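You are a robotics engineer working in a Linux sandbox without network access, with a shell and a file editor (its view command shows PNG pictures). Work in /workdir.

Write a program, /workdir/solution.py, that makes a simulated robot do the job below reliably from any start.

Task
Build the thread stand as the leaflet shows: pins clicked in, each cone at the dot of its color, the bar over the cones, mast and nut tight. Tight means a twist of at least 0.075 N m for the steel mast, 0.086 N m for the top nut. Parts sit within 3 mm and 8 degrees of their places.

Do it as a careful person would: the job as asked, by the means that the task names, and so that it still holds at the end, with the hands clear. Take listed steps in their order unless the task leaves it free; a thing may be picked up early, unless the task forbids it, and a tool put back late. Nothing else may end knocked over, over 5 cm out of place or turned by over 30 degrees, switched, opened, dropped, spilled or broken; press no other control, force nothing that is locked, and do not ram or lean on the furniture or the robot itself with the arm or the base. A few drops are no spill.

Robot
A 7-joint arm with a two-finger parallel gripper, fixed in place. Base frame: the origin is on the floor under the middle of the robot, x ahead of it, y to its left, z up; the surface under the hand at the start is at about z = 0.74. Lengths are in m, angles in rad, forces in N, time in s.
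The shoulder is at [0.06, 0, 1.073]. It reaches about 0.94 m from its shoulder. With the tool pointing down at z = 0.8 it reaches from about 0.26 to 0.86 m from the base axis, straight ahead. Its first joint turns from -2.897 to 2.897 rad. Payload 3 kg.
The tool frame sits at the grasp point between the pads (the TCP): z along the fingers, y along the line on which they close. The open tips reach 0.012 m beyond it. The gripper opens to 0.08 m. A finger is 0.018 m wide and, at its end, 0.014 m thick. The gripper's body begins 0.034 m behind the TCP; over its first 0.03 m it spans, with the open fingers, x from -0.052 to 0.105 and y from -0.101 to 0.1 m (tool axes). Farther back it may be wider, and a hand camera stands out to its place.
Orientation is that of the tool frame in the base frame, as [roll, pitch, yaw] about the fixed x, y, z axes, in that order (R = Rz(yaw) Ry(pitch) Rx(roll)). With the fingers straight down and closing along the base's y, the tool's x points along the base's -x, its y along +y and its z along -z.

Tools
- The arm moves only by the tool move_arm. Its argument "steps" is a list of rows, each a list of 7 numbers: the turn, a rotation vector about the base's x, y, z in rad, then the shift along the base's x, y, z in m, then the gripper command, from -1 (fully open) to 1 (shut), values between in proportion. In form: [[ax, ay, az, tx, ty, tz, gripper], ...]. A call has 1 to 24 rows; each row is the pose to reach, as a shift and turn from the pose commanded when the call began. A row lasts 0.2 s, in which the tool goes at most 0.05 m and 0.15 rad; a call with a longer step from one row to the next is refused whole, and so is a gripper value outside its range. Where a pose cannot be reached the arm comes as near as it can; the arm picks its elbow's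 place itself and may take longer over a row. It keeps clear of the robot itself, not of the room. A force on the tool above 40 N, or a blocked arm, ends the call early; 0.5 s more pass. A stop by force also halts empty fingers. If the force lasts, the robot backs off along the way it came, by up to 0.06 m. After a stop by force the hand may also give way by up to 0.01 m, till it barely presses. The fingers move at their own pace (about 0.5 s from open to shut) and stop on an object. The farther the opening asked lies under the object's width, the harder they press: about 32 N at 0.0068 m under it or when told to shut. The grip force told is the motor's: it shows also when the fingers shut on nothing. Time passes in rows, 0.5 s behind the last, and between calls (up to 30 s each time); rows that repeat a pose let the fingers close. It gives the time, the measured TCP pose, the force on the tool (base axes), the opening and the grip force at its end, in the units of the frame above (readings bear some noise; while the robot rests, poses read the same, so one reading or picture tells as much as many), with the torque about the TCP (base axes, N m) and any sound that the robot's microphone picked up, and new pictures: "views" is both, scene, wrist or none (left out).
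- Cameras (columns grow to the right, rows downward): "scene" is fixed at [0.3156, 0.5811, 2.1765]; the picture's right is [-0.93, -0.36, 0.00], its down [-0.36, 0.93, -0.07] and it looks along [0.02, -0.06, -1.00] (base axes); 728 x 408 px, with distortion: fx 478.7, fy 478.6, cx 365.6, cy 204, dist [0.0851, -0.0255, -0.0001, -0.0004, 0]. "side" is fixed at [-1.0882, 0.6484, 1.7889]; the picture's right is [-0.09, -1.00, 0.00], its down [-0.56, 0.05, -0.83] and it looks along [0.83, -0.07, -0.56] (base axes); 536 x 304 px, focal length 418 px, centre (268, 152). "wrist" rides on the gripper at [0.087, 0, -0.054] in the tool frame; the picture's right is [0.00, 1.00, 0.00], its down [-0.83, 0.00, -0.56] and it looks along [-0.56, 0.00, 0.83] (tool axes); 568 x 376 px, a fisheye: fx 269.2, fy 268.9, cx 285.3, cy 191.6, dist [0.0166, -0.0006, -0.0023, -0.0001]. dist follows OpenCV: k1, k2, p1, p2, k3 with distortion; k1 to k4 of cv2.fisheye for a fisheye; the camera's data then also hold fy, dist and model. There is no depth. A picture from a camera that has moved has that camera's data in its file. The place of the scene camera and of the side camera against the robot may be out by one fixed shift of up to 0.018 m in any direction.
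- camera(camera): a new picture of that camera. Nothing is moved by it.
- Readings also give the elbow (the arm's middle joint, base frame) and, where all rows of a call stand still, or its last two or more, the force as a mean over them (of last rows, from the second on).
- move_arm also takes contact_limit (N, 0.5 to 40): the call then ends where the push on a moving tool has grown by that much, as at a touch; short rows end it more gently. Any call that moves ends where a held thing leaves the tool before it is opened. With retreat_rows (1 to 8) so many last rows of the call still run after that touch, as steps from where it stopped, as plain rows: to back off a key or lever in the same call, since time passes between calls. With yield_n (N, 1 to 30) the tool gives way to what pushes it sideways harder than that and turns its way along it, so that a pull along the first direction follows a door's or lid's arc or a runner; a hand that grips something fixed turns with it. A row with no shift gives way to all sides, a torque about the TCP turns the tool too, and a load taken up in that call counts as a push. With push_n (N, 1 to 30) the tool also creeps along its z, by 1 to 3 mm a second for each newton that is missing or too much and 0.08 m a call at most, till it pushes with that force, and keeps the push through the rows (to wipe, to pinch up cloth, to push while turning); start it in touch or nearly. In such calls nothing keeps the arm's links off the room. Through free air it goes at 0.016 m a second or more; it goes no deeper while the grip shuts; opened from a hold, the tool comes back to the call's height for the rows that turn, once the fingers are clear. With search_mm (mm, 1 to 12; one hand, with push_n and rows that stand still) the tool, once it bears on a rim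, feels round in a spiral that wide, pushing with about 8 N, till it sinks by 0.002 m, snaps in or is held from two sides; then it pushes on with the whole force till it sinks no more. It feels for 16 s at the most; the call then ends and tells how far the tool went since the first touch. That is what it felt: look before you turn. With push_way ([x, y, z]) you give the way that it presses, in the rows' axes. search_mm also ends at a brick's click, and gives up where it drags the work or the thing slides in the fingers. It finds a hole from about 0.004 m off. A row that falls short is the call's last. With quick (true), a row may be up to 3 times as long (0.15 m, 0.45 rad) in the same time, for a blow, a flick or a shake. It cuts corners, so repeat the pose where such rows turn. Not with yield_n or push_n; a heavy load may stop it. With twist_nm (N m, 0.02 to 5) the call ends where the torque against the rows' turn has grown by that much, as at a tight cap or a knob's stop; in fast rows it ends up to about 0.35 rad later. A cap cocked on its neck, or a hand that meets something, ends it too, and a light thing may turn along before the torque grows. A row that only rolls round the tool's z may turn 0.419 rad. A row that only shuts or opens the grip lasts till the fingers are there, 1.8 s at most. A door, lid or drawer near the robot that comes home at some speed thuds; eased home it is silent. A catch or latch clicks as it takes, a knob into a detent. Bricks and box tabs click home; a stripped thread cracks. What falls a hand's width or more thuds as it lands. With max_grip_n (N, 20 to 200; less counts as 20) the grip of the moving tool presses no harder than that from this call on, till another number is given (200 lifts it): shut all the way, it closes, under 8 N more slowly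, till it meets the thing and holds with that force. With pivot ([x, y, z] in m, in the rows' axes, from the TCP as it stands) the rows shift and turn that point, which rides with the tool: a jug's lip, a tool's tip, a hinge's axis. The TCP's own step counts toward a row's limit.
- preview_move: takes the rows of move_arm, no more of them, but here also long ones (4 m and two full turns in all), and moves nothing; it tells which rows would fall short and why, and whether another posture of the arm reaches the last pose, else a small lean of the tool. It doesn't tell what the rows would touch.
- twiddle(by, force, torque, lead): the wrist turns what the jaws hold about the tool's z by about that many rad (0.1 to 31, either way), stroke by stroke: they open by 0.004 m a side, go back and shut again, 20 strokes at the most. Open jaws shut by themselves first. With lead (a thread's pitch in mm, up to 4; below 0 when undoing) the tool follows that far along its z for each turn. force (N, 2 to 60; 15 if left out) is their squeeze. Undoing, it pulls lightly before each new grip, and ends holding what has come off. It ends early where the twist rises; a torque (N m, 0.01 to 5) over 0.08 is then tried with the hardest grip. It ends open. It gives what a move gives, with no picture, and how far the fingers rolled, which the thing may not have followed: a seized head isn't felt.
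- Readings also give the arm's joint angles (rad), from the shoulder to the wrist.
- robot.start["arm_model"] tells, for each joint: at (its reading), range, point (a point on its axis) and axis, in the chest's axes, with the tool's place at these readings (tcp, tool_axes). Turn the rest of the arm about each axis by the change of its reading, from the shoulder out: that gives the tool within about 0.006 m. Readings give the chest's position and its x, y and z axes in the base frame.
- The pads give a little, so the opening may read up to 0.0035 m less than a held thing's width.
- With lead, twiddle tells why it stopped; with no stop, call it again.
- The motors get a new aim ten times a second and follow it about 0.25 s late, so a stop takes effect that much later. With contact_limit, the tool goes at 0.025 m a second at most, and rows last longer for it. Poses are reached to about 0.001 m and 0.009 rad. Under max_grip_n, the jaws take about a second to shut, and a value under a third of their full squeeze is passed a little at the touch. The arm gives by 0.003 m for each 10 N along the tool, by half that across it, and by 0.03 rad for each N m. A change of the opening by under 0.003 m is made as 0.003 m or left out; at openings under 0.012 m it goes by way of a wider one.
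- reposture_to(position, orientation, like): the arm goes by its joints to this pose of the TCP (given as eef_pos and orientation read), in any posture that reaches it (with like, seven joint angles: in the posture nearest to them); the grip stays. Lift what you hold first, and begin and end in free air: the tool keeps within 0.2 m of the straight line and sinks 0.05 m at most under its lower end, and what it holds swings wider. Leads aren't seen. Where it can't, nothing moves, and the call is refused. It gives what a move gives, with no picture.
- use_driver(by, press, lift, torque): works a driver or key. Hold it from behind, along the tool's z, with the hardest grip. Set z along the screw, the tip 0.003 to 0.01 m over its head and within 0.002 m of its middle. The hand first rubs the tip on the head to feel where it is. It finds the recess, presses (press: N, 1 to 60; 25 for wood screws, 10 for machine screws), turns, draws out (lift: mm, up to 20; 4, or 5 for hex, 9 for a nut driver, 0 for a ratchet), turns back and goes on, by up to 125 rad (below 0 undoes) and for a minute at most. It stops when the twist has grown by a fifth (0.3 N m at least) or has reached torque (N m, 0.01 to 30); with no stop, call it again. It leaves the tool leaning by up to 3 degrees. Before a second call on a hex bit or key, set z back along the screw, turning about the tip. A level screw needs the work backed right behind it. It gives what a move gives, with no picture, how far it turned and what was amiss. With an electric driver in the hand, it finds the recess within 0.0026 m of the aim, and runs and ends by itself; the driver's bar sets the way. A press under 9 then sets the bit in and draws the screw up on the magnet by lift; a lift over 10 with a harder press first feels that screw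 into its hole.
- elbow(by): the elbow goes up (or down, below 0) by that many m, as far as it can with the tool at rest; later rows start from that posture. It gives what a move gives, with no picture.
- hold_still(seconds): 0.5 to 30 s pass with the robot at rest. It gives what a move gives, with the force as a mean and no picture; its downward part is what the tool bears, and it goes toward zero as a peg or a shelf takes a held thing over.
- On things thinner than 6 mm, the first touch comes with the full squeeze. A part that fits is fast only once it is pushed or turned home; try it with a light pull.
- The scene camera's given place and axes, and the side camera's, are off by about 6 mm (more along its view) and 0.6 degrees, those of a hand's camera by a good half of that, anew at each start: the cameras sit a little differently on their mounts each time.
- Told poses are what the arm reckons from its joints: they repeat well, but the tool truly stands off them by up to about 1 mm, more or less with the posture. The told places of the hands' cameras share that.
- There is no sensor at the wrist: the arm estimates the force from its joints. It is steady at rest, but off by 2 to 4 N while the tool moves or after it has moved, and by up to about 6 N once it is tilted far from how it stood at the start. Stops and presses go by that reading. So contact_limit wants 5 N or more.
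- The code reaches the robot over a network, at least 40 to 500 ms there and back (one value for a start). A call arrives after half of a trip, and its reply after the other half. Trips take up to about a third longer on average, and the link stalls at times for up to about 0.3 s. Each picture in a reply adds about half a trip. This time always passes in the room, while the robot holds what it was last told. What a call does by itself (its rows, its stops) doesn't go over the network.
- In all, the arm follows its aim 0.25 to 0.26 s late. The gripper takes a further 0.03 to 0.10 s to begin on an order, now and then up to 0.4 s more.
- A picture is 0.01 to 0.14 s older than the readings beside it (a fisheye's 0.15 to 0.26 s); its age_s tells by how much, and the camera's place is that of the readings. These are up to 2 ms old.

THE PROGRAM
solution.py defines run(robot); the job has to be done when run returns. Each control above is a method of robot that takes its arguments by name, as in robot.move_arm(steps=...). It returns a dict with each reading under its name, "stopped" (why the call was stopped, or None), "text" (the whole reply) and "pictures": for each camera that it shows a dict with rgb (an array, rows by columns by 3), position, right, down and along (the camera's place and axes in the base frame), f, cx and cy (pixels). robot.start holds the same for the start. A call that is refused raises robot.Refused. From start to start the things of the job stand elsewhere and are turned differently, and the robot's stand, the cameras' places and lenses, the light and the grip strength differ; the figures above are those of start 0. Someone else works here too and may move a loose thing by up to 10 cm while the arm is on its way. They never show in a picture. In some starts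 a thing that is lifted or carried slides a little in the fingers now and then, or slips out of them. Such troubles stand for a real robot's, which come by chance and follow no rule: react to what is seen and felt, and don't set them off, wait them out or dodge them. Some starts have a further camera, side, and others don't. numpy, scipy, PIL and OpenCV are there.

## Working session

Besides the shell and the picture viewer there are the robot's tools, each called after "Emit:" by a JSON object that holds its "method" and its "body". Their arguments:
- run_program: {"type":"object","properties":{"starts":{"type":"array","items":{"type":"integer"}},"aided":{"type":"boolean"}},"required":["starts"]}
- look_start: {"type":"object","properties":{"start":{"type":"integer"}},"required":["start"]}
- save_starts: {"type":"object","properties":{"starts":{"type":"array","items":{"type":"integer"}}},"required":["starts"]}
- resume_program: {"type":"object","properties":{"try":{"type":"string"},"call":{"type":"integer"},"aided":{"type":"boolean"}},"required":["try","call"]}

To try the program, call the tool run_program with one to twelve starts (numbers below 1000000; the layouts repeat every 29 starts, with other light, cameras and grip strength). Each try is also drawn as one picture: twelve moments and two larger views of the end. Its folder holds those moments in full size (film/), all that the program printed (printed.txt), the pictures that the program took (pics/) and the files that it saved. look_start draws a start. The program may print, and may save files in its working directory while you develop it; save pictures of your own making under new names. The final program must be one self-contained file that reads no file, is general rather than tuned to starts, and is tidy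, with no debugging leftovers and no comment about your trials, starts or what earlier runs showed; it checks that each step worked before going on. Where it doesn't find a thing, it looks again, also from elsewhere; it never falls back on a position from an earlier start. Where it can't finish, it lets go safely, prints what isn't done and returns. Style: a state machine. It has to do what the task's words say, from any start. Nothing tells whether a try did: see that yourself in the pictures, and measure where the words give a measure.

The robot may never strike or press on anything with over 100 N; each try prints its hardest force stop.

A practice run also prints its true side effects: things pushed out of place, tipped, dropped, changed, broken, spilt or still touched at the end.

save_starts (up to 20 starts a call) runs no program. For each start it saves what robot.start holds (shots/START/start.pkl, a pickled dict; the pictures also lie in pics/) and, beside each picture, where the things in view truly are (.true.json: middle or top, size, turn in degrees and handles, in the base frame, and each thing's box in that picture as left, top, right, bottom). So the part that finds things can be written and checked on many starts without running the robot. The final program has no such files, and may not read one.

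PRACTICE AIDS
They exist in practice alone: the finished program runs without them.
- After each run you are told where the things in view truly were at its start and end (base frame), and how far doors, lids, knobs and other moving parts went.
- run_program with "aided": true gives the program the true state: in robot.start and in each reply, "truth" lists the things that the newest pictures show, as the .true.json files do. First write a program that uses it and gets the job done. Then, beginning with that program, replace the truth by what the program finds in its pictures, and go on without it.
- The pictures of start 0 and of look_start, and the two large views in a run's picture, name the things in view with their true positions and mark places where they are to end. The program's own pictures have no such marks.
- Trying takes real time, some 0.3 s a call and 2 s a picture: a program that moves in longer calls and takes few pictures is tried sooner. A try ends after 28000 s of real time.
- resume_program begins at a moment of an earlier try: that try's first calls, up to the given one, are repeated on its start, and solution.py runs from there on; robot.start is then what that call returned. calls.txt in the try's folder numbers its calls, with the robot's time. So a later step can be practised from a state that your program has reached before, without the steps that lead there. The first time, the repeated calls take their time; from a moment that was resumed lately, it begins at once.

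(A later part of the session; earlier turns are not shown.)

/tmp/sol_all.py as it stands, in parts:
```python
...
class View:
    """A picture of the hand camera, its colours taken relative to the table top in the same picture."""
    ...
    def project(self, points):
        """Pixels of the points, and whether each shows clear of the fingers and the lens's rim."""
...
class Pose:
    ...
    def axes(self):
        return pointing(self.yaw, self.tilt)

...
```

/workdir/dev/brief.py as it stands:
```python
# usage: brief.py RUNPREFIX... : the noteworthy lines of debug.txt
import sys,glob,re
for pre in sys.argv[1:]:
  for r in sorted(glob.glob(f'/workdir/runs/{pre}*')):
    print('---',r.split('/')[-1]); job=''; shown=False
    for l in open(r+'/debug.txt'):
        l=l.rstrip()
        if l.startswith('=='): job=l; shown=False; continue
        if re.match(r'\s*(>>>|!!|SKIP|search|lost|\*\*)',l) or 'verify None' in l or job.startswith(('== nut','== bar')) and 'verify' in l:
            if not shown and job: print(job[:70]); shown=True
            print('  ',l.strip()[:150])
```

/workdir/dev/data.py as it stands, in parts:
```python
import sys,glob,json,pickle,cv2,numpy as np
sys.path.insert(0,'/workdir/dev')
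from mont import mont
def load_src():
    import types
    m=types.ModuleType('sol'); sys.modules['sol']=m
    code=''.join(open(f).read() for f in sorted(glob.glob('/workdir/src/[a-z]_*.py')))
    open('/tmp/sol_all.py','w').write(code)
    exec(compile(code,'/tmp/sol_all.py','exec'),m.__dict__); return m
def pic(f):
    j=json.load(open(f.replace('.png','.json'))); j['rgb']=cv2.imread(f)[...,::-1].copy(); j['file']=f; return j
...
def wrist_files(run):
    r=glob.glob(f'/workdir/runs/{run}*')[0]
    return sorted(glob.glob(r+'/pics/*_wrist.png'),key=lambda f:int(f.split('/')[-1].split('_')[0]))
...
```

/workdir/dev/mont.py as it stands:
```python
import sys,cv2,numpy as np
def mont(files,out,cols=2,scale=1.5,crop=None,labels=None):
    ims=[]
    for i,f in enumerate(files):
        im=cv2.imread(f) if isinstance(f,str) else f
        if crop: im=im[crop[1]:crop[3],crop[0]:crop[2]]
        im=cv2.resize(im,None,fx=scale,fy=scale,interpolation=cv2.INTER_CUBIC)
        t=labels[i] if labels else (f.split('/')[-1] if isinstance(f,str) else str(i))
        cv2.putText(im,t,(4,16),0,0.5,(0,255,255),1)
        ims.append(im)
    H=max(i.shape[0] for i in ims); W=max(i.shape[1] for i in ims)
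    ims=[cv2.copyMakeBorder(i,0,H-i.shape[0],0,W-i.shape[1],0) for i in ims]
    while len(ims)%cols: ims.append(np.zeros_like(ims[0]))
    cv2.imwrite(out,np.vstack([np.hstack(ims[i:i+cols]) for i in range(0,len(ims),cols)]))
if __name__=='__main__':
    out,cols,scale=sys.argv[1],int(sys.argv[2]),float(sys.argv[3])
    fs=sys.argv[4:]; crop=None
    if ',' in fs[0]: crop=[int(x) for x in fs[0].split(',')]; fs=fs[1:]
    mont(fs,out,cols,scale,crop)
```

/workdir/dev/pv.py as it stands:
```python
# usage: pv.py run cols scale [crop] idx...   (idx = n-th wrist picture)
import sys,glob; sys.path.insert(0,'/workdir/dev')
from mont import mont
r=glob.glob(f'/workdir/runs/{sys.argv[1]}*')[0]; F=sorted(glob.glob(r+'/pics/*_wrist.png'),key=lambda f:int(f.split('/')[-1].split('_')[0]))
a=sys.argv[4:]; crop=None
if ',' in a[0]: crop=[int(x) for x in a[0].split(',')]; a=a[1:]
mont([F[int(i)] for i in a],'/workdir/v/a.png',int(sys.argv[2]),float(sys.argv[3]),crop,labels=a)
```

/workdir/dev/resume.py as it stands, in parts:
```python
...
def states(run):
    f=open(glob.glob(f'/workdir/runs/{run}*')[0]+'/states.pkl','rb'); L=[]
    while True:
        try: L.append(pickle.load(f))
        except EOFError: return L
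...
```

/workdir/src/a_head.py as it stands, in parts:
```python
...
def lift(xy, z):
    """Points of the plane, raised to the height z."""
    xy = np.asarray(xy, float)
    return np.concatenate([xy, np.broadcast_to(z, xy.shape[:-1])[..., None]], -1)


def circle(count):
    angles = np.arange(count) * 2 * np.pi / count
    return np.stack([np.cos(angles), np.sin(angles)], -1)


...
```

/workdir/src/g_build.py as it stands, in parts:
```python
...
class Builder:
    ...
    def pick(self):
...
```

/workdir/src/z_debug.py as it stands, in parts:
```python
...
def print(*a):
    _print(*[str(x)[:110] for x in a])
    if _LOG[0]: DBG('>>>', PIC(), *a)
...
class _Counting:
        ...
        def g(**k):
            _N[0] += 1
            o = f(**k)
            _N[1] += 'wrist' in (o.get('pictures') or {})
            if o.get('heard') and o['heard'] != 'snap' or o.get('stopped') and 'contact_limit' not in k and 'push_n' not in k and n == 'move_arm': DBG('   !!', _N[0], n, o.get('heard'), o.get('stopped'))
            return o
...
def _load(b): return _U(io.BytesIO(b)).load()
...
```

Emit:
{"method": "run_program", "body": {"starts": [3,4,9,12,17,19]}}

```text
start 3: the program ran to its end; ended at 513 s after 182 calls; force stops 0; side effects: ts pad is still touched; picture: runs/015_start3/film.png
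truly, at the start (base frame, m): thread stand base middle [0.346, 0.417, 0.754], turned -45.0 degrees; felt pad middle [-0.005, 0.517, 0.744], turned 145.0 degrees; cone holder middle [0.421, 0.562, 0.756], turned 132.0 degrees; yellow thread cone middle [0.546, 0.273, 0.796], turned -81.0 degrees; felt pad middle [0.103, 0.528, 0.744], turned -124.0 degrees; cone holder middle [0.273, 0.355, 0.756], turned 123.0 degrees; green thread cone middle [0.491, 0.205, 0.796], turned 43.0 degrees; felt pad middle [-0.094, 0.578, 0.744], turned 123.0 degrees; cone holder middle [0.442, 0.467, 0.756], turned -110.0 degrees; red thread cone middle [0.413, 0.136, 0.796], turned 165.0 degrees; felt pad middle [0.118, 0.711, 0.744], turned -74.0 degrees; cone holder middle [0.334, 0.565, 0.756], turned -137.0 degrees; blue thread cone middle [0.583, 0.362, 0.796], turned -141.0 degrees; thread guide bar middle [0.256, 0.305, 0.745], turned 133.0 degrees; spool pin middle [0.319, 0.658, 0.788], turned -41.0 degrees; spool pin middle [0.287, 0.685, 0.788], turned -41.0 degrees
truly, at the end (base frame, m): thread stand base middle [0.348, 0.416, 0.754], turned -45.0 degrees; felt pad middle [0.261, 0.368, 1.109], turned 77.0 degrees; cone holder middle [0.421, 0.562, 0.756], turned 132.0 degrees; yellow thread cone middle [0.546, 0.273, 0.796], turned -81.0 degrees; felt pad middle [0.103, 0.528, 0.744], turned -124.0 degrees; cone holder middle [0.273, 0.355, 0.756], turned 123.0 degrees; green thread cone middle [0.491, 0.205, 0.796], turned 43.0 degrees; felt pad middle [-0.094, 0.578, 0.744], turned 123.0 degrees; cone holder middle [0.442, 0.467, 0.756], turned -110.0 degrees; red thread cone middle [0.413, 0.136, 0.796], turned 165.0 degrees; felt pad middle [0.118, 0.711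, 0.744], turned -74.0 degrees; cone holder middle [0.334, 0.565, 0.756], turned -137.0 degrees; blue thread cone middle [0.583, 0.362, 0.796], turned -141.0 degrees; thread guide bar middle [0.256, 0.305, 0.745], turned 133.0 degrees; spool pin middle [0.309, 0.455, 0.787], turned 85.0 degrees; spool pin middle [0.437, 0.328, 0.787], turned -133.0 degrees
fit: the pad did not go down to its place
Not done: 4 x pad, 4 x holder, 4 x cone, 1 x bar, 1 x nut

start 4: the program ran to its end; ended at 575 s after 187 calls; force stops 0; side effects: ts pad is still touched; picture: runs/015_start4/film.png
truly, at the start (base frame, m): thread stand base middle [0.402, 0.423, 0.754], turned -44.0 degrees; felt pad middle [0.178, 0.559, 0.744], turned -154.0 degrees; cone holder middle [0.523, 0.608, 0.756], turned -133.0 degrees; yellow thread cone middle [0.67, 0.086, 0.796], turned -125.0 degrees; felt pad middle [-0.006, 0.644, 0.744], turned 152.0 degrees; cone holder middle [0.473, 0.507, 0.756], turned -93.0 degrees; green thread cone middle [0.592, 0.252, 0.796], turned -59.0 degrees; felt pad middle [0.061, 0.543, 0.744], turned 8.0 degrees; cone holder middle [0.297, 0.385, 0.756], turned -75.0 degrees; red thread cone middle [0.509, 0.201, 0.796], turned -65.0 degrees; felt pad middle [0.114, 0.683, 0.744], turned 96.0 degrees; cone holder middle [0.552, 0.461, 0.756], turned -71.0 degrees; blue thread cone middle [0.679, 0.411, 0.796], turned -9.0 degrees; thread guide bar middle [0.225, 0.348, 0.745], turned 128.0 degrees; spool pin middle [0.405, 0.649, 0.788], turned -51.0 degrees; spool pin middle [0.379, 0.682, 0.788], turned -51.0 degrees
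truly, at the end (base frame, m): thread stand base middle [0.402, 0.423, 0.754], turned -44.0 degrees; felt pad middle [0.178, 0.559, 0.744], turned -154.0 degrees; cone holder middle [0.523, 0.608, 0.756], turned -133.0 degrees; yellow thread cone middle [0.67, 0.086, 0.796], turned -125.0 degrees; felt pad middle [-0.006, 0.644, 0.744], turned 152.0 degrees; cone holder middle [0.473, 0.507, 0.756], turned -93.0 degrees; green thread cone middle [0.592, 0.252, 0.796], turned -59.0 degrees; felt pad middle [0.289, 0.353, 1.113], turned -48.0 degrees; cone holder middle [0.297, 0.385, 0.756], turned -75.0 degrees; red thread cone middle [0.509, 0.201, 0.796], turned -65.0 degrees; felt pad middle [0.114, 0.683, 0.744], turned 96.0 degrees; cone holder middle [0.552, 0.461, 0.756], turned -71.0 degrees; blue thread cone middle [0.679, 0.411, 0.796], turned -9.0 degrees; thread guide bar middle [0.225, 0.348, 0.745], turned 128.0 degrees; spool pin middle [0.362, 0.464, 0.787], turned 78.0 degrees; spool pin middle [0.442, 0.385, 0.787], turned 17.0 degrees
fit: the pad did not go down to its place
Not done: 4 x pad, 4 x holder, 4 x cone, 1 x bar, 1 x nut

start 9: the program ran to its end; ended at 533 s after 180 calls; force stops 0; side effects: ts pad is still touched; picture: runs/015_start9/film.png
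truly, at the start (base frame, m): thread stand base middle [0.539, 0.34, 0.754], turned -49.0 degrees; felt pad middle [0.287, 0.288, 0.744], turned 82.0 degrees; cone holder middle [0.228, 0.54, 0.756], turned 94.0 degrees; yellow thread cone middle [0.757, 0.047, 0.796], turned -174.0 degrees; felt pad middle [0.161, 0.603, 0.744], turned -80.0 degrees; cone holder middle [0.671, 0.38, 0.756], turned -69.0 degrees; green thread cone middle [0.561, 0.09, 0.796], turned -47.0 degrees; felt pad middle [0.333, 0.459, 0.744], turned -38.0 degrees; cone holder middle [0.293, 0.404, 0.756], turned -58.0 degrees; red thread cone middle [0.632, 0.046, 0.796], turned -48.0 degrees; felt pad middle [0.231, 0.734, 0.744], turned -155.0 degrees; cone holder middle [0.744, 0.194, 0.756], turned -109.0 degrees; blue thread cone middle [0.753, 0.326, 0.796], turned 105.0 degrees; thread guide bar middle [0.46, 0.272, 0.745], turned -47.0 degrees; spool pin middle [0.421, 0.527, 0.788], turned -45.0 degrees; spool pin middle [0.391, 0.556, 0.788], turned -45.0 degrees
truly, at the end (base frame, m): thread stand base middle [0.539, 0.339, 0.754], turned -49.0 degrees; felt pad middle [0.287, 0.288, 0.744], turned 82.0 degrees; cone holder middle [0.228, 0.54, 0.756], turned 94.0 degrees; yellow thread cone middle [0.757, 0.047, 0.796], turned -174.0 degrees; felt pad middle [0.161, 0.603, 0.744], turned -80.0 degrees; cone holder middle [0.671, 0.38, 0.756], turned -69.0 degrees; green thread cone middle [0.561, 0.09, 0.796], turned -47.0 degrees; felt pad middle [0.38, 0.274, 1.111], turned -27.0 degrees; cone holder middle [0.293, 0.404, 0.756], turned -58.0 degrees; red thread cone middle [0.632, 0.046, 0.796], turned -48.0 degrees; felt pad middle [0.231, 0.734, 0.744], turned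 -155.0 degrees; cone holder middle [0.744, 0.194, 0.756], turned -109.0 degrees; blue thread cone middle [0.753, 0.326, 0.796], turned 105.0 degrees; thread guide bar middle [0.46, 0.272, 0.745], turned -47.0 degrees; spool pin middle [0.575, 0.298, 0.787], turned -99.0 degrees; spool pin middle [0.623, 0.246, 0.787], turned -128.0 degrees
fit: the pad did not go down to its place
Not done: 4 x pad, 4 x holder, 4 x cone, 1 x bar, 1 x nut

start 12: the program ran to its end; ended at 512 s after 179 calls; force stops 0; side effects: ts pad is still touched; picture: runs/015_start12/film.png
truly, at the start (base frame, m): thread stand base middle [0.412, 0.396, 0.754], turned -37.0 degrees; felt pad middle [0.137, 0.468, 0.744], turned 64.0 degrees; cone holder middle [0.509, 0.471, 0.756], turned -90.0 degrees; yellow thread cone middle [0.758, 0.077, 0.796], turned -159.0 degrees; felt pad middle [0.041, 0.707, 0.744], turned -172.0 degrees; cone holder middle [0.612, 0.383, 0.756], turned 3.0 degrees; green thread cone middle [0.585, 0.254, 0.796], turned 6.0 degrees; felt pad middle [0.074, 0.586, 0.744], turned -53.0 degrees; cone holder middle [0.299, 0.597, 0.756], turned 111.0 degrees; red thread cone middle [0.523, 0.187, 0.796], turned -123.0 degrees; felt pad middle [0.208, 0.547, 0.744], turned -133.0 degrees; cone holder middle [0.459, 0.564, 0.756], turned -15.0 degrees; blue thread cone middle [0.743, 0.355, 0.796], turned -117.0 degrees; thread guide bar middle [0.282, 0.308, 0.745], turned -52.0 degrees; spool pin middle [0.409, 0.625, 0.788], turned -50.0 degrees; spool pin middle [0.382, 0.657, 0.788], turned -50.0 degrees
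truly, at the end (base frame, m): thread stand base middle [0.411, 0.396, 0.754], turned -37.0 degrees; felt pad middle [0.137, 0.468, 0.744], turned 64.0 degrees; cone holder middle [0.509, 0.471, 0.756], turned -90.0 degrees; yellow thread cone middle [0.758, 0.077, 0.796], turned -159.0 degrees; felt pad middle [0.041, 0.707, 0.744], turned -172.0 degrees; cone holder middle [0.612, 0.383, 0.756], turned 3.0 degrees; green thread cone middle [0.585, 0.254, 0.796], turned 6.0 degrees; felt pad middle [0.074, 0.586, 0.744], turned -53.0 degrees; cone holder middle [0.299, 0.597, 0.756], turned 111.0 degrees; red thread cone middle [0.523, 0.187, 0.796], turned -123.0 degrees; felt pad middle [0.305, 0.342, 1.111], turned -159.0 degrees; cone holder middle [0.459, 0.564, 0.756], turned -15.0 degrees; blue thread cone middle [0.743, 0.355, 0.796], turned -117.0 degrees; thread guide bar middle [0.282, 0.308, 0.745], turned -52.0 degrees; spool pin middle [0.455, 0.363, 0.787], turned -18.0 degrees; spool pin middle [0.367, 0.429, 0.787], turned -43.0 degrees
fit: the pad did not go down to its place
Not done: 4 x pad, 4 x holder, 4 x cone, 1 x bar, 1 x nut

start 17: the program ran to its end; ended at 590 s after 182 calls; force stops 0; side effects: ts pad is still touched; picture: runs/015_start17/film.png
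truly, at the start (base frame, m): thread stand base middle [0.432, 0.381, 0.754], turned -48.0 degrees; felt pad middle [0.137, 0.661, 0.744], turned -111.0 degrees; cone holder middle [0.368, 0.695, 0.756], turned 123.0 degrees; yellow thread cone middle [0.686, 0.11, 0.796], turned -37.0 degrees; felt pad middle [0.076, 0.496, 0.744], turned 5.0 degrees; cone holder middle [0.25, 0.519, 0.756], turned 142.0 degrees; green thread cone middle [0.619, 0.189, 0.796], turned 35.0 degrees; felt pad middle [0.518, 0.457, 0.744], turned -60.0 degrees; cone holder middle [0.52, 0.003, 0.756], turned 12.0 degrees; red thread cone middle [0.572, 0.136, 0.796], turned -42.0 degrees; felt pad middle [0.46, 0.526, 0.744], turned -40.0 degrees; cone holder middle [0.612, 0.468, 0.756], turned -41.0 degrees; blue thread cone middle [0.679, 0.351, 0.796], turned 41.0 degrees; thread guide bar middle [0.25, 0.297, 0.745], turned 144.0 degrees; spool pin middle [0.347, 0.614, 0.788], turned -45.0 degrees; spool pin middle [0.318, 0.644, 0.788], turned -45.0 degrees
truly, at the end (base frame, m): thread stand base middle [0.433, 0.381, 0.754], turned -48.0 degrees; felt pad middle [0.137, 0.661, 0.744], turned -111.0 degrees; cone holder middle [0.368, 0.695, 0.756], turned 123.0 degrees; yellow thread cone middle [0.686, 0.11, 0.796], turned -37.0 degrees; felt pad middle [0.322, 0.329, 1.109], turned -53.0 degrees; cone holder middle [0.25, 0.519, 0.756], turned 142.0 degrees; green thread cone middle [0.619, 0.189, 0.796], turned 35.0 degrees; felt pad middle [0.518, 0.457, 0.744], turned -60.0 degrees; cone holder middle [0.52, 0.003, 0.756], turned 12.0 degrees; red thread cone middle [0.572, 0.136, 0.796], turned -42.0 degrees; felt pad middle [0.46, 0.526, 0.744], turned -40.0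 degrees; cone holder middle [0.612, 0.468, 0.756], turned -41.0 degrees; blue thread cone middle [0.679, 0.351, 0.796], turned 41.0 degrees; thread guide bar middle [0.25, 0.297, 0.745], turned 144.0 degrees; spool pin middle [0.396, 0.422, 0.787], turned 72.0 degrees; spool pin middle [0.517, 0.289, 0.787], turned -141.0 degrees
fit: the pad did not go down to its place
Not done: 4 x pad, 4 x holder, 4 x cone, 1 x bar, 1 x nut

start 19: the program ran to its end; ended at 637 s after 218 calls; force stops 0; side effects: ts pad is still touched; picture: runs/015_start19/film.png
truly, at the start (base frame, m): thread stand base middle [0.484, 0.436, 0.754], turned -44.0 degrees; felt pad middle [0.159, 0.598, 0.744], turned -109.0 degrees; cone holder middle [0.623, 0.487, 0.756], turned 102.0 degrees; yellow thread cone middle [0.736, 0.056, 0.796], turned -45.0 degrees; felt pad middle [0.103, 0.714, 0.744], turned -57.0 degrees; cone holder middle [0.53, 0.191, 0.756], turned 135.0 degrees; green thread cone middle [0.634, 0.252, 0.796], turned -58.0 degrees; felt pad middle [0.188, 0.494, 0.744], turned -101.0 degrees; cone holder middle [0.208, 0.386, 0.756], turned 107.0 degrees; red thread cone middle [0.573, 0.146, 0.796], turned -36.0 degrees; felt pad middle [0.489, 0.664, 0.744], turned -94.0 degrees; cone holder middle [0.302, 0.55, 0.756], turned 141.0 degrees; blue thread cone middle [0.747, 0.357, 0.796], turned 96.0 degrees; thread guide bar middle [0.385, 0.29, 0.745], turned -33.0 degrees; spool pin middle [0.378, 0.637, 0.788], turned -33.0 degrees; spool pin middle [0.343, 0.66, 0.788], turned -33.0 degrees
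truly, at the end (base frame, m): thread stand base middle [0.484, 0.436, 0.754], turned -44.0 degrees; felt pad middle [0.127, 0.411, 1.107], turned -114.0 degrees; cone holder middle [0.623, 0.487, 0.756], turned 102.0 degrees; yellow thread cone middle [0.736, 0.056, 0.796], turned -45.0 degrees; felt pad middle [0.086, 0.81, 0.744], turned -65.0 degrees; cone holder middle [0.53, 0.191, 0.756], turned 135.0 degrees; green thread cone middle [0.634, 0.252, 0.796], turned -58.0 degrees; felt pad middle [0.344, 0.489, 0.755], turned -24.0 degrees; cone holder middle [0.208, 0.386, 0.756], turned 107.0 degrees; red thread cone middle [0.573, 0.146, 0.796], turned -36.0 degrees; felt pad middle [0.489, 0.664, 0.744], turned -94.0 degrees; cone holder middle [0.302, 0.55, 0.756], turned 141.0 degrees; blue thread cone middle [0.747, 0.357, 0.796], turned 96.0 degrees; thread guide bar middle [0.385, 0.29, 0.745], turned -33.0 degrees; spool pin middle [0.524, 0.398, 0.787], turned -94.0 degrees; spool pin middle [0.574, 0.349, 0.787], turned -127.0 degrees
carry: stopped on the way (stopped in row 3: the held thing left the tool; the commanded pose is now the measu
inspect: the pad is no longer where it was
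pick: the pad did not come up
Not done: 4 x pad, 4 x holder, 4 x cone, 1 x bar, 1 x nut
```

```bash
cd /workdir; for s in 3 4 9 12 17; do echo "--- $s"; grep -A12 '== pad' runs/015_start$s/debug.txt | grep -v base| cut -c1-130; done; echo; grep -A40 '== pad' runs/015_start19/debug.txt | cut -c1-130; python3 dev/brief.py 015 | grep -B1 search | head -40
```

```text
--- 3
== pad -0.055 from [-0.01  0.52] r 0.52 tilt -4 merit 0.51 rel 33 -> 114
  seen [-0.64  0.02]
  at [-0.07  0.17  0.1 ] swivel -9
  grip 0.0435 7.1 c169/p59
  arrive c172/p61 0.0435
  over [-0.21  0.63  2.2 ] swivel -1
  lowered [ 0.09  0.6  40.2 ] True
>>> c180/p62 fit: the pad did not go down to its place
>>> c182/p64 Not done: 4 x pad, 4 x holder, 4 x cone, 1 x bar, 1 x nut
--- 4
== pad -0.055 from [0.06 0.54] r 0.54 tilt -8 merit 0.65 rel 20 -> 119
  seen [-0.27 -0.3 ]
  at [0.36 0.16 0.36] swivel -17
   !! 170 move_arm None stopped in row 3: the held thing left the tool; the commanded pose is now the measured one
  grip 0.0429 7.5 c171/p60
  arrive c174/p62 0.0428
  over [-0.6  -0.56  3.1 ] swivel -7
  lowered [ 0.4   0.14 43.8 ] True
  search [-1.33  3.28 35.6 ] stopped in row 4: the held thing left the tool; the commanded pose is now the measured one
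>>> c184/p63 fit: the pad did not go down to its place
>>> c187/p65 Not done: 4 x pad, 4 x holder, 4 x cone, 1 x bar, 1 x nut
--- 9
== pad -0.055 from [0.33 0.46] r 0.53 tilt -8 merit 0.66 rel -29 -> 130
  seen [ 0.65 -0.16]
  at [ 0.1  -0.01 -0.64] swivel -2
  grip 0.044 6.6 c166/p59
  arrive c169/p61 0.044
  over [-0.11  0.1   2.2 ] swivel -0
  lowered [ 0.49 -0.2  40.1 ] True
>>> c177/p62 fit: the pad did not go down to its place
>>> c180/p64 Not done: 4 x pad, 4 x holder, 4 x cone, 1 x bar, 1 x nut
--- 12
== pad -0.055 from [0.21 0.55] r 0.57 tilt -4 merit 0.63 rel 5 -> 49
  seen [-0.48  0.42]
  at [ 0.08  0.06 -0.2 ] swivel -8
  grip 0.0442 8.8 c167/p59
  arrive c169/p61 0.0442
  over [0.28 0.02 2.2 ] swivel -3
  lowered [ 0.31  0.22 40.1 ] True
>>> c177/p62 fit: the pad did not go down to its place
>>> c179/p64 Not done: 4 x pad, 4 x holder, 4 x cone, 1 x bar, 1 x nut
--- 17
== pad -0.055 from [0.08 0.5 ] r 0.50 tilt -8 merit 0.68 rel 22 -> 120
  seen [-0.57 -0.96]
  at [-0.06  0.23  0.36] swivel -5
  grip 0.0435 8.0 c168/p59
  arrive c171/p61 0.0435
  over [-0.09 -0.18  2.8 ] swivel 2
  lowered [ 0.65 -0.09 40.2 ] True
>>> c179/p62 fit: the pad did not go down to its place
>>> c182/p64 Not done: 4 x pad, 4 x holder, 4 x cone, 1 x bar, 1 x nut

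== pad -0.055 from [0.19 0.49] r 0.51 tilt -8 merit 0.70 rel -6 -> 125
  seen [-0.03  0.08]
  at [ 0.11 -0.24  0.06] swivel -7
   !! 164 move_arm None stopped in row 3: the held thing left the tool; the commanded pose is now the measured one
  grip 0.0428 7.0 c165/p58
   !! 168 move_arm thud stopped in row 3: the held thing left the tool; the commanded pose is now the measured one
>>> c168/p60 carry: stopped on the way (stopped in row 3: the held thing left the tool; the commanded pose is now the measured one
  lost c169/p61
survey base(0.483,0.436,-44) rack(0.300,0.689,146) leaf(0.604,0.637,312) bar(0.384,0.289,146) cone(0.633,0.252) cone(0.784,0.220) 
== pad -0.055 from [0.1  0.71] r 0.71 tilt -8 merit 0.70 rel 53 -> 125
>>> c189/p77 inspect: the pad is no longer where it was
survey base(0.483,0.436,-44) rack(0.300,0.689,146) leaf(0.604,0.637,312) bar(0.384,0.289,146) cone(0.633,0.252) cone(0.784,0.220) 
== pad -0.055 from [0.16 0.6 ] r 0.61 tilt -8 merit 0.71 rel 19 -> 125
  seen [ 0.31 -0.44]
  at [ 0.04 -0.36  0.36] swivel -2
  grip 0.0422 2.5 c215/p94
>>> c216/p95 pick: the pad did not come up
>>> c218/p97 Not done: 4 x pad, 4 x holder, 4 x cone, 1 x bar, 1 x nut
== pin 0.055 from [0.41 0.62] r 0.72 tilt -30 merit 0.73 rel -71 -> -1
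   search [-3.25 -1.34  3.8 ] stopped in row 4: it sank and bears again, or is held from two sides; the commanded pose is now the measured one
--
== pin 0.055 from [0.26 0.7 ] r 0.73 tilt -8 merit 0.71 rel 60 -> -48
   search [ 1.35 -1.57  4.21] stopped in row 4: it sank and bears again, or is held from two sides; the commanded pose is now the measured one
== pin -0.125 from [0.29 0.67] r 0.71 tilt 0 merit 0.96 rel 63 -> 23
   search [2.03 3.93 3.1 ] stopped in row 4: it sank and bears again, or is held from two sides; the commanded pose is now the measured one
--
== pin -0.055 from [0.27 0.71] r 0.74 tilt -30 merit 0.73 rel 83 -> 25
   search [-0.94 -2.84  4.03] stopped in row 4: it sank and bears again, or is held from two sides; the commanded pose is now the measured one
== pin 0.055 from [0.38 0.64] r 0.71 tilt 16 merit 0.74 rel 83 -> 45
   search [2.3 1.6 4.1] stopped in row 4: it sank and bears again, or is held from two sides; the commanded pose is now the measured one
--
   !! 170 move_arm None stopped in row 3: the held thing left the tool; the commanded pose is now the measured one
   search [-1.33  3.28 35.6 ] stopped in row 4: the held thing left the tool; the commanded pose is now the measured one
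--
== pin -0.055 from [0.33 0.62] r 0.67 tilt -30 merit 0.75 rel 68 -> 31
   search [ 0.95 -0.54  4.5 ] stopped in row 4: it sank and bears again, or is held from two sides; the commanded pose is now the measured one
== pin -0.125 from [0.36 0.59] r 0.66 tilt 0 merit 0.95 rel 72 -> 34
   search [1.75 3.79 2.4 ] stopped in row 4: it sank and bears again, or is held from two sides; the commanded pose is now the measured one
```

```bash
cd /workdir; for s in 013_start1 013_start2 013_start3 013_start4 015_start3 015_start4 015_start9 015_start12 015_start17 015_start19; do echo $s $(grep 'press' runs/$s/debug.txt | awk '{print $3 substr($NF,1,4)}') '|' $(grep -A3 'over' runs/$s/debug.txt | grep lowered | head -5 | sed 's/\]//' | awk '{print $(NF-1)}'); done; python3 dev/pv.py 015_start19 3 0.9 58 59 60 61 93 94; sed -n 165,169p runs/015_start19/calls.txt
```

```text
013_start1 snap-0.1 snap-0.2 snap0.00 snap-0.0 | 5. 4.9 9.8 5.11 4.8
013_start2 snap-0.3 snap-0.1 snap-0.3 snap-0.1 | 5. 5.5 3.8 4.9 5.5
013_start3 None-0.5 None-0.6 snap-0.1 snap0.00 snap-0.0 | 5.3 10.1 3.1 4.3 4.8
013_start4 snap-0.3 snap0.10 snap0.00 snap-0.0 | 5.3 4.3 4.5 4.5 4.6
015_start3 snap-0.1 snap-0.3 snap-0.0 snap-0.1 | 5.3 4.11 4.7 4.6 3.9
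015_start4 snap0.50 snap0.09 snap-0.2 snap-0.1 | 5.2 4.8 5. 4.8 4.2
015_start9 snap-0.9 snap-0.4 snap-6.4 snap-0.0 | 5.2 9.6 5. 10. 5.1
015_start12 snap-0.4 snap-0.7 snap-0.3 snap-0.3 | 4.9 3.7 9.9 4.7 5.11
015_start17 snap0.10 snap-0.0 snap-1.7 snap-0.0 | 5.3 4.8 10.4 9.8 5.2
015_start19 snap-0.4 snap-0.5 snap-0.2 snap-0.1 | 5.1 10. 9.7 4.61 4.5
165 479.4 s move_arm
166 481.4 s move_arm
167 486.3 s move_arm
168 487.3 s move_arm
169 488.1 s move_arm
```

View /workdir/v/a.png

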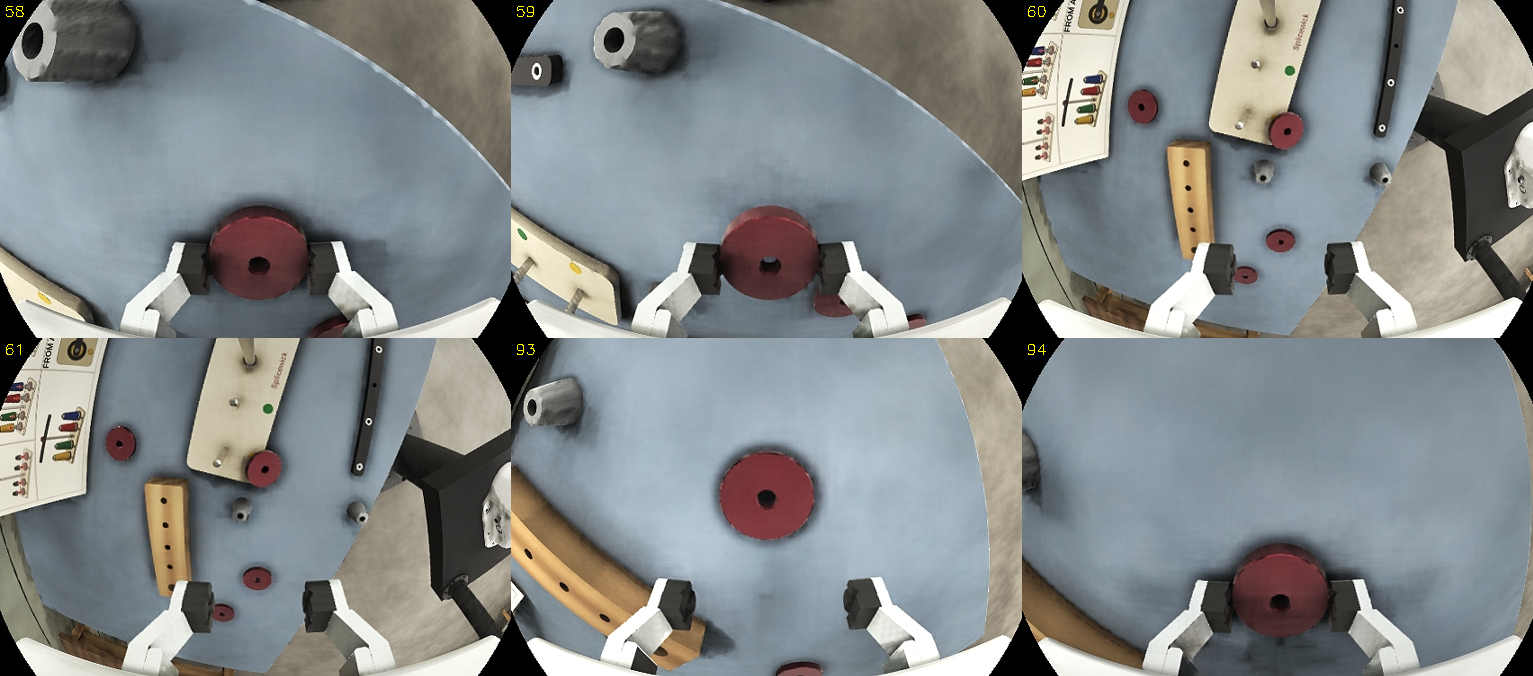

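```bash
cd /workdir; for s in 9 17 19; do grep -B9 -A2 'search' runs/015_start$s/debug.txt | grep -v 'base\|rod\|--' | cut -c1-70 | tr -s ' ' | tr '\n' ';' | sed 's/==/\n==/g'; echo; done
```

```text
 seen [3.83 0.24]; at [ 0.13 0.04 -0.1 ] swivel -4; grip 0.009 20.6 c59/p31; arrive c62/p33 0.009; over [0.08 0.35 1.8 ] swivel 4; lowered [0.18 0.35 9.6 ] True; search [ 0.95 -0.54 4.5 ] stopped in row 4: it sank and bears again; press 25 snap [-3.74 -1.82 19.36] -0.9918; pull 3.97 0.0 25.34; seen [1.5 1.36]; at [ 0.06 -0.11 -0.4 ] swivel -5; grip 0.0084 20.9 c113/p45; arrive c115/p47 0.009; over [ 0.24 -0.01 2.8 ] swivel 1; lowered [ 0.44 -0.01 10. ] True; search [1.75 3.79 2.4 ] stopped in row 4: it sank and bears again, o; press 25 snap [-2.91 -0.85 17.19] -6.4961; pull 2.32 0.0 18.19;
 seen [-0.86 0.48]; at [ 0.09 0.57 -0.7 ] swivel -4; grip 0.009 28.1 c85/p38; arrive c88/p40 0.009; over [ 0.26 -0.18 3.1 ] swivel 7; lowered [ 0.66 0.62 10.4 ] True; search [ 1.35 -1.57 4.21] stopped in row 4: it sank and bears again; press 25 snap [-2.94 -1.55 19.35] -0.0865; pull 4.31 0.0 23.53; seen [-1.03 0.35]; at [-0.63 -0.16 -0.8 ] swivel -2; grip 0.0083 28.2 c114/p45; arrive c116/p47 0.009; over [-0.97 0.48 2.7 ] swivel 3; lowered [-0.77 -0.12 9.8 ] True; search [2.03 3.93 3.1 ] stopped in row 4: it sank and bears again, o; press 25 snap [-2.81 -2.66 19.19] -1.7943; pull 4.6 0.0 25.12;
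 seen [4.09 2.2 ]; at [-0.23 0.43 0. ] swivel -8; grip 0.0088 31.1 c57/p29; arrive c60/p31 0.0088; over [-0.7 0.05 2.4 ] swivel 2; lowered [-0.8 0.15 10. ] True; search [-0.94 -2.84 4.03] stopped in row 4: it sank and bears again; press 25 snap [-0.94 -2.85 19.55] -0.4611; pull 4.38 0.0 23.24; seen [0.48 0.46]; at [0.09 0.8 0.1 ] swivel -11; grip 0.0088 31.5 c85/p36; arrive c88/p38 0.0088; over [-0.02 0.48 2.5 ] swivel -3; lowered [0.08 0.58 9.7 ] True; search [2.3 1.6 4.1] stopped in row 4: it sank and bears again, or i; press 25 snap [-3.09 -0.77 20.36] -0.5982; pull 3.88 0.0 25.46;
```

```bash
cd /workdir; python3 dev/pv.py 015_start9 7 1.4 210,110,360,330 24 25 26 27 31 32 33 34 38 39 40 41 45 46 47 48 52 53 54 55 56; cp v/a.png v/b.png
```

```text
(no output)
```

View /workdir/v/a.png

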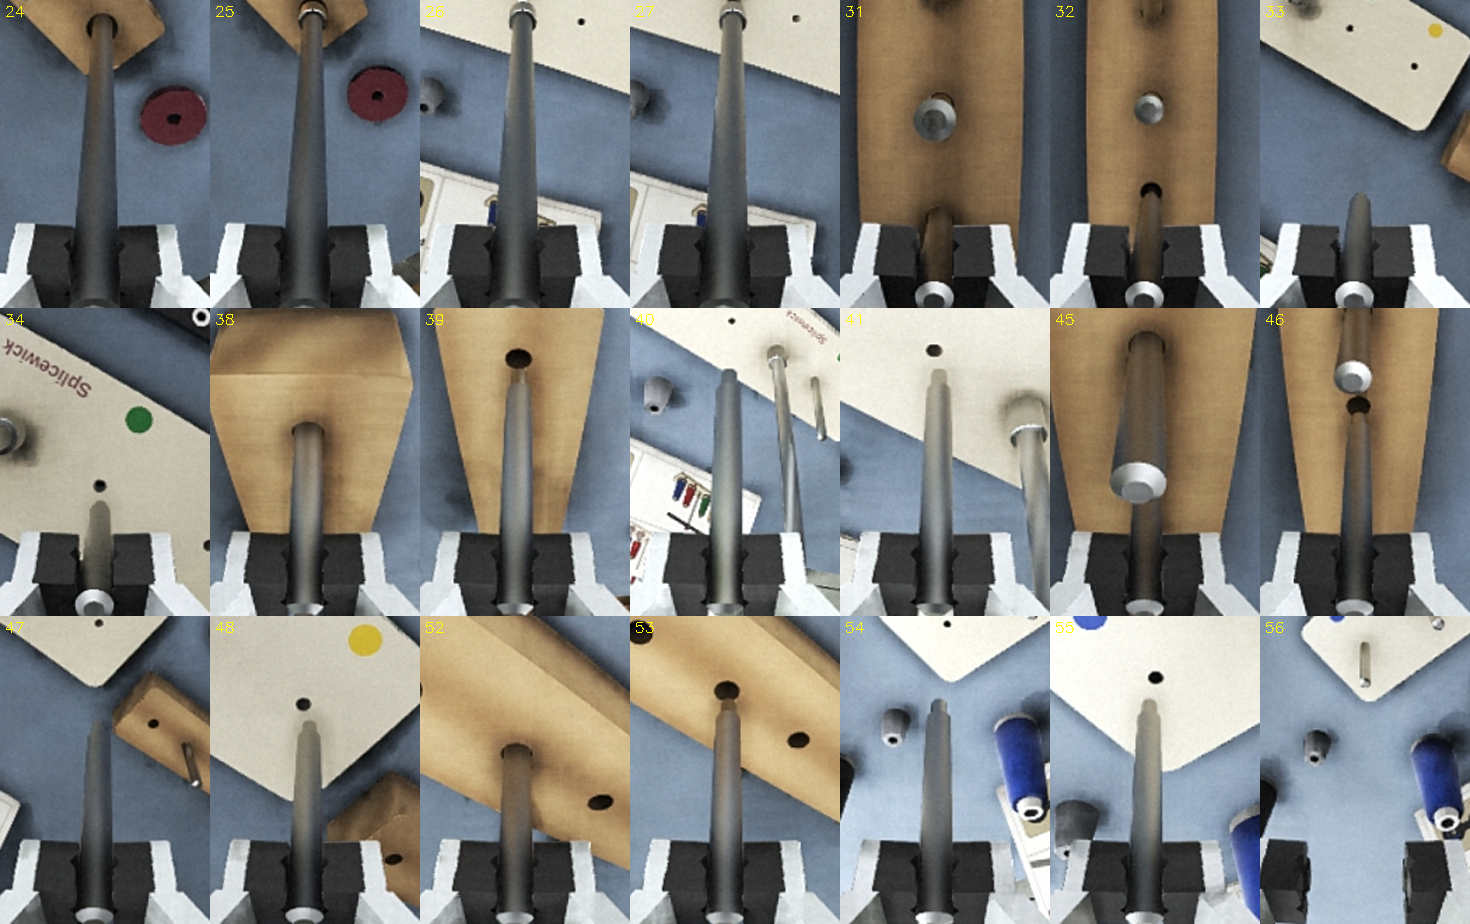

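```bash
cd /workdir; cat >> dev/data.py <<'E'
def checkpoints(S,run):
    from resume import states
    return [(n,name,S._load(blob),p) for n,name,blob,p in states(run)]
E
cat > /tmp/ov.py <<'E'
import sys; sys.path.insert(0,'/workdir/dev')
from data import *
S=load_src(); tiles=[]
for run in sys.argv[1:]:
    F=wrist_files(run)
    for n,name,B,p in checkpoints(S,run):
        if name=='FIT' and B.load.kind=='pin':
            v=S.View(pic(F[p]),B.mount,B.table); L=B.load; a=B.arm
            im=cv2.resize(cv2.imread(F[p]),None,fx=4,fy=4,interpolation=cv2.INTER_CUBIC)
            for h,r in((0,0.003),(0.010,0.0045),(0.085,0.0028)):
                P=a.position+(L.foot+S.lift(r*S.circle(12),h)@L.axes.T)@a.axes.T
                px=v.project(P)[0]
                for q in px: cv2.circle(im,tuple(np.round((q+0.5)*4-0.5).astype(int)),1,(0,0,255),-1)
                if h==0: c=np.round(px.mean(0)*4).astype(int)
            t=im[c[1]-90:c[1]+110,c[0]-60:c[0]+60]
            t=np.vstack([t,im[np.round(px.mean(0)*4).astype(int)[1]-60:,c[0]-70:c[0]+50][:100]])
            t=np.ascontiguousarray(t); cv2.putText(t,f'{p} {np.degrees(B.job.pick.tilt):.0f}',(2,14),0,0.5,(0,0,0)); tiles.append(t)
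while len(tiles)%12: tiles.append(tiles[0]*0)
cv2.imwrite('/workdir/v/a.png',np.vstack([np.hstack(tiles[i:i+12]) for i in range(0,len(tiles),12)]))
E
python3 /tmp/ov.py 015_start9 015_start17 015_start19 015_start3 015_start4 015_start12
```

```text
(no output)
```

View /workdir/v/a.png

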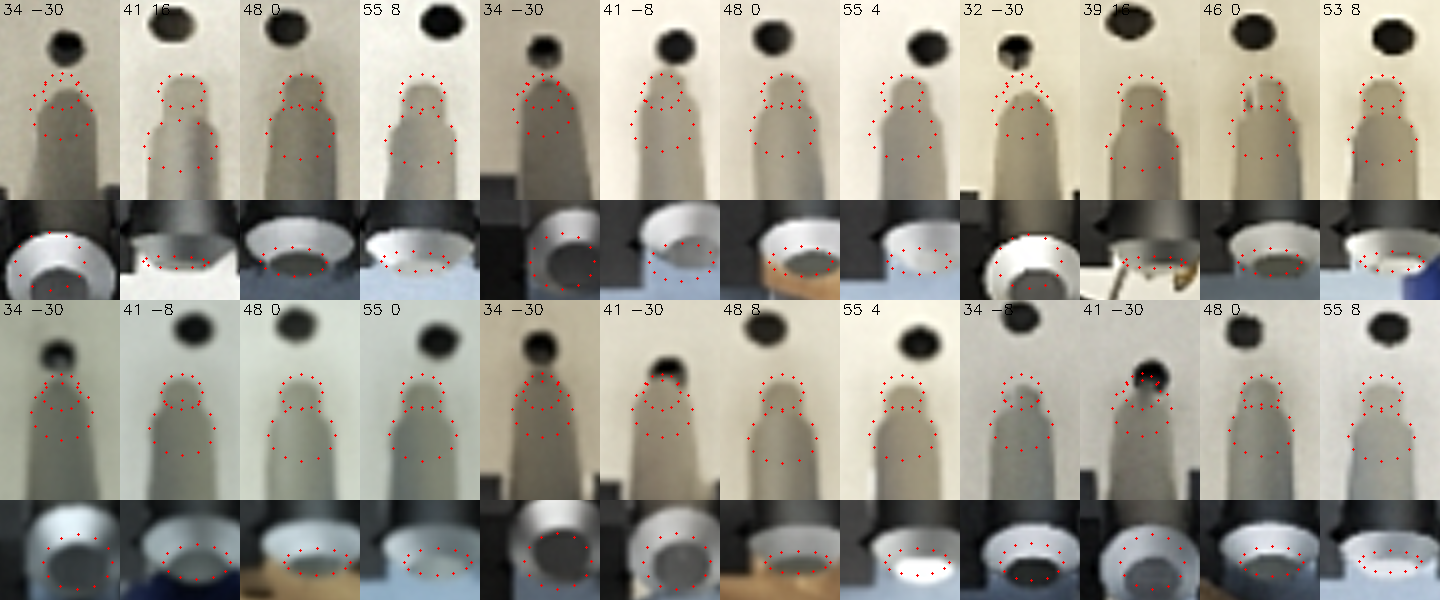

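```bash
cd /workdir; cat > solution.py <<'E'
import numpy as np
def run(robot):
    st=robot.start; g=[-1.0]; last=[st]
    def go(d,n=None,turn=0,rest=2,**k):
        d=np.array(d,float); n=n or max(1,int(np.ceil(np.linalg.norm(d)/0.03)))
        last[0]=robot.move_arm(steps=[[0,0,turn*min(i+1,n)/n,*(d*min(i+1,n)/n),g[0]] for i in range(n+rest)],**k); return last[0]
    def to(p,**k): return go(np.array(p)-last[0]['eef_pos'],**k)
    t=np.array([-0.074,0.639,0.7535]); out=open('log.txt','w')
    for w in (0.048,0.049,0.047,0.042,0.0):
        g[0]=-0.8; go([0,0,0]); to([t[0],t[1],last[0]['eef_pos'][2]]); o=to([t[0],t[1],0.82],views='wrist')
        pads=[x['centre'] for x in o['truth'] if x['name']=='felt pad']; c=min(pads,key=lambda c:np.hypot(c[0]-t[0],c[1]-t[1])); t[:2]=c[:2]
        to([t[0],t[1],0.775]); to(t,n=3); to(t,n=1)
        g[0]=1-w/0.04; L=[]
        for i in range(6):
            o=go([0,0,0],rest=0); L.append(f"{o['gripper_width']*1e3:.1f}/{o['grasp_force']:.1f}"+'!'*bool(o['stopped']))
        o=go([0,0,0.03],5); L.append('up'+'!'*bool(o['stopped']))
        for i in range(16):
            s=(-1)**i; o=go([0.03*s,0.07*s,0.03*s],3,turn=0.36*s)
            L.append(f"{o['gripper_width']*1e3:.1f}/{o['grasp_force']:.1f}"+'!'*bool(o['stopped']))
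            if o['stopped'] and s>0: go([0,0,0],3,turn=-0.36)
            if o['stopped']: break
        go([0,0,0],views='wrist')
        print(w,*L,file=out,flush=True)
        to([t[0],t[1],0.758])
    g[0]=-0.8; go([0,0,0]); go([0,0,0.1])
E
```

```text
(no output)
```

Emit:
{"method": "run_program", "body": {"starts": [0], "aided": true}}

```text
start 0: the program ran to its end; ended at 220 s after 157 calls; force stops 0; side effects: none; picture: runs/016_start0/film.png
truly, at the start (base frame, m): thread stand base middle [0.347, 0.417, 0.754], turned -45.0 degrees; felt pad middle [-0.074, 0.639, 0.744], turned -48.0 degrees; cone holder middle [0.05, 0.542, 0.756], turned 140.0 degrees; yellow thread cone middle [0.559, 0.147, 0.796], turned 98.0 degrees; felt pad middle [0.181, 0.844, 0.744], turned 111.0 degrees; cone holder middle [0.204, 0.412, 0.756], turned 162.0 degrees; green thread cone middle [0.536, 0.288, 0.796], turned 7.0 degrees; felt pad middle [0.383, 0.526, 0.744], turned -90.0 degrees; cone holder middle [0.526, 0.39, 0.756], turned 87.0 degrees; red thread cone middle [0.434, 0.167, 0.796], turned -24.0 degrees; felt pad middle [0.114, 0.495, 0.744], turned 24.0 degrees; cone holder middle [0.384, 0.24, 0.756], turned 45.0 degrees; blue thread cone middle [0.707, 0.393, 0.796], turned 124.0 degrees; thread guide bar middle [0.197, 0.297, 0.745], turned 128.0 degrees; spool pin middle [0.218, 0.592, 0.788], turned -60.0 degrees; spool pin middle [0.197, 0.628, 0.788], turned -60.0 degrees
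truly, at the end (base frame, m): thread stand base middle [0.347, 0.417, 0.754], turned -45.0 degrees; felt pad middle [-0.078, 0.641, 0.744], turned -45.0 degrees; cone holder middle [0.05, 0.542, 0.756], turned 140.0 degrees; yellow thread cone middle [0.559, 0.147, 0.796], turned 98.0 degrees; felt pad middle [0.181, 0.844, 0.744], turned 111.0 degrees; cone holder middle [0.204, 0.412, 0.756], turned 162.0 degrees; green thread cone middle [0.536, 0.288, 0.796], turned 7.0 degrees; felt pad middle [0.383, 0.526, 0.744], turned -90.0 degrees; cone holder middle [0.526, 0.39, 0.756], turned 87.0 degrees; red thread cone middle [0.434, 0.167, 0.796], turned -24.0 degrees; felt pad middle [0.114, 0.495, 0.744], turned 24.0 degrees; cone holder middle [0.384, 0.24, 0.756], turned 45.0 degrees; blue thread cone middle [0.707, 0.393, 0.796], turned 124.0 degrees; thread guide bar middle [0.197, 0.297, 0.745], turned 128.0 degrees; spool pin middle [0.218, 0.592, 0.788], turned -60.0 degrees; spool pin middle [0.197, 0.628, 0.788], turned -60.0 degrees
```

```bash
cd /workdir; cat runs/016_start0/log.txt
```

```text
0.048 49.0/2.7 49.0/2.4 48.6/3.1 48.6/2.9 48.6/3.0 48.6/2.9 up 48.6/2.6 48.6/3.2 48.6/2.6 48.6/2.0 48.6/2.2 48.6/2.7 48.6/2.8 48.6/2.7 48.6/2.4 48.6/2.5 48.6/2.3 48.6/2.5 48.6/2.4 48.6/2.7 48.6/2.5 48.6/2.1
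0.049 49.6/2.3 49.3/2.2 49.3/1.8 49.3/1.7 49.3/1.5 49.3/2.3 up 49.3/1.6 49.3/2.4 49.3/1.8 49.3/2.3 49.3/1.9 49.3/1.8 49.3/1.9 49.3/2.2 49.3/2.1 49.3/2.2 49.3/2.2 49.3/1.9 49.3/1.9 49.3/1.9 49.3/1.9 49.3/1.9
0.047 47.7/4.0 47.7/4.0 47.7/3.3 47.7/3.4 47.7/3.6 47.7/3.7 up 47.4/3.0 47.4/3.3 47.4/3.6 47.4/3.5 47.4/2.7 47.4/3.5 47.4/3.2 47.4/3.1 47.4/2.8 47.4/3.2 47.4/3.9 47.4/3.1 47.4/3.4 47.4/3.1 47.4/3.0 47.4/3.0
0.042 42.9/11.3 43.2/6.6 43.2/6.3 43.2/5.8 43.2/6.1 43.2/6.9 up 43.2/7.0 43.2/6.6 43.2/6.9 43.2/7.5 43.2/6.5 43.2/7.0 43.2/7.1 43.2/6.8 43.2/7.0 43.2/6.9 43.2/6.9 43.2/7.2 43.5/6.8 43.5/7.2 43.5/7.3 43.5/6.8
0.0 36.8/27.7 36.8/27.4 36.8/27.9 36.8/27.7 36.8/27.8 36.8/27.8 up 36.8/27.1 36.8/27.1 36.8/26.8 36.8/27.7 36.8/27.4 36.8/27.9 36.8/28.2 36.8/27.2 36.8/27.2 36.8/27.4 36.8/28.1 36.8/27.5 36.8/27.2 36.8/27.7 36.8/27.4 36.8/27.4
```

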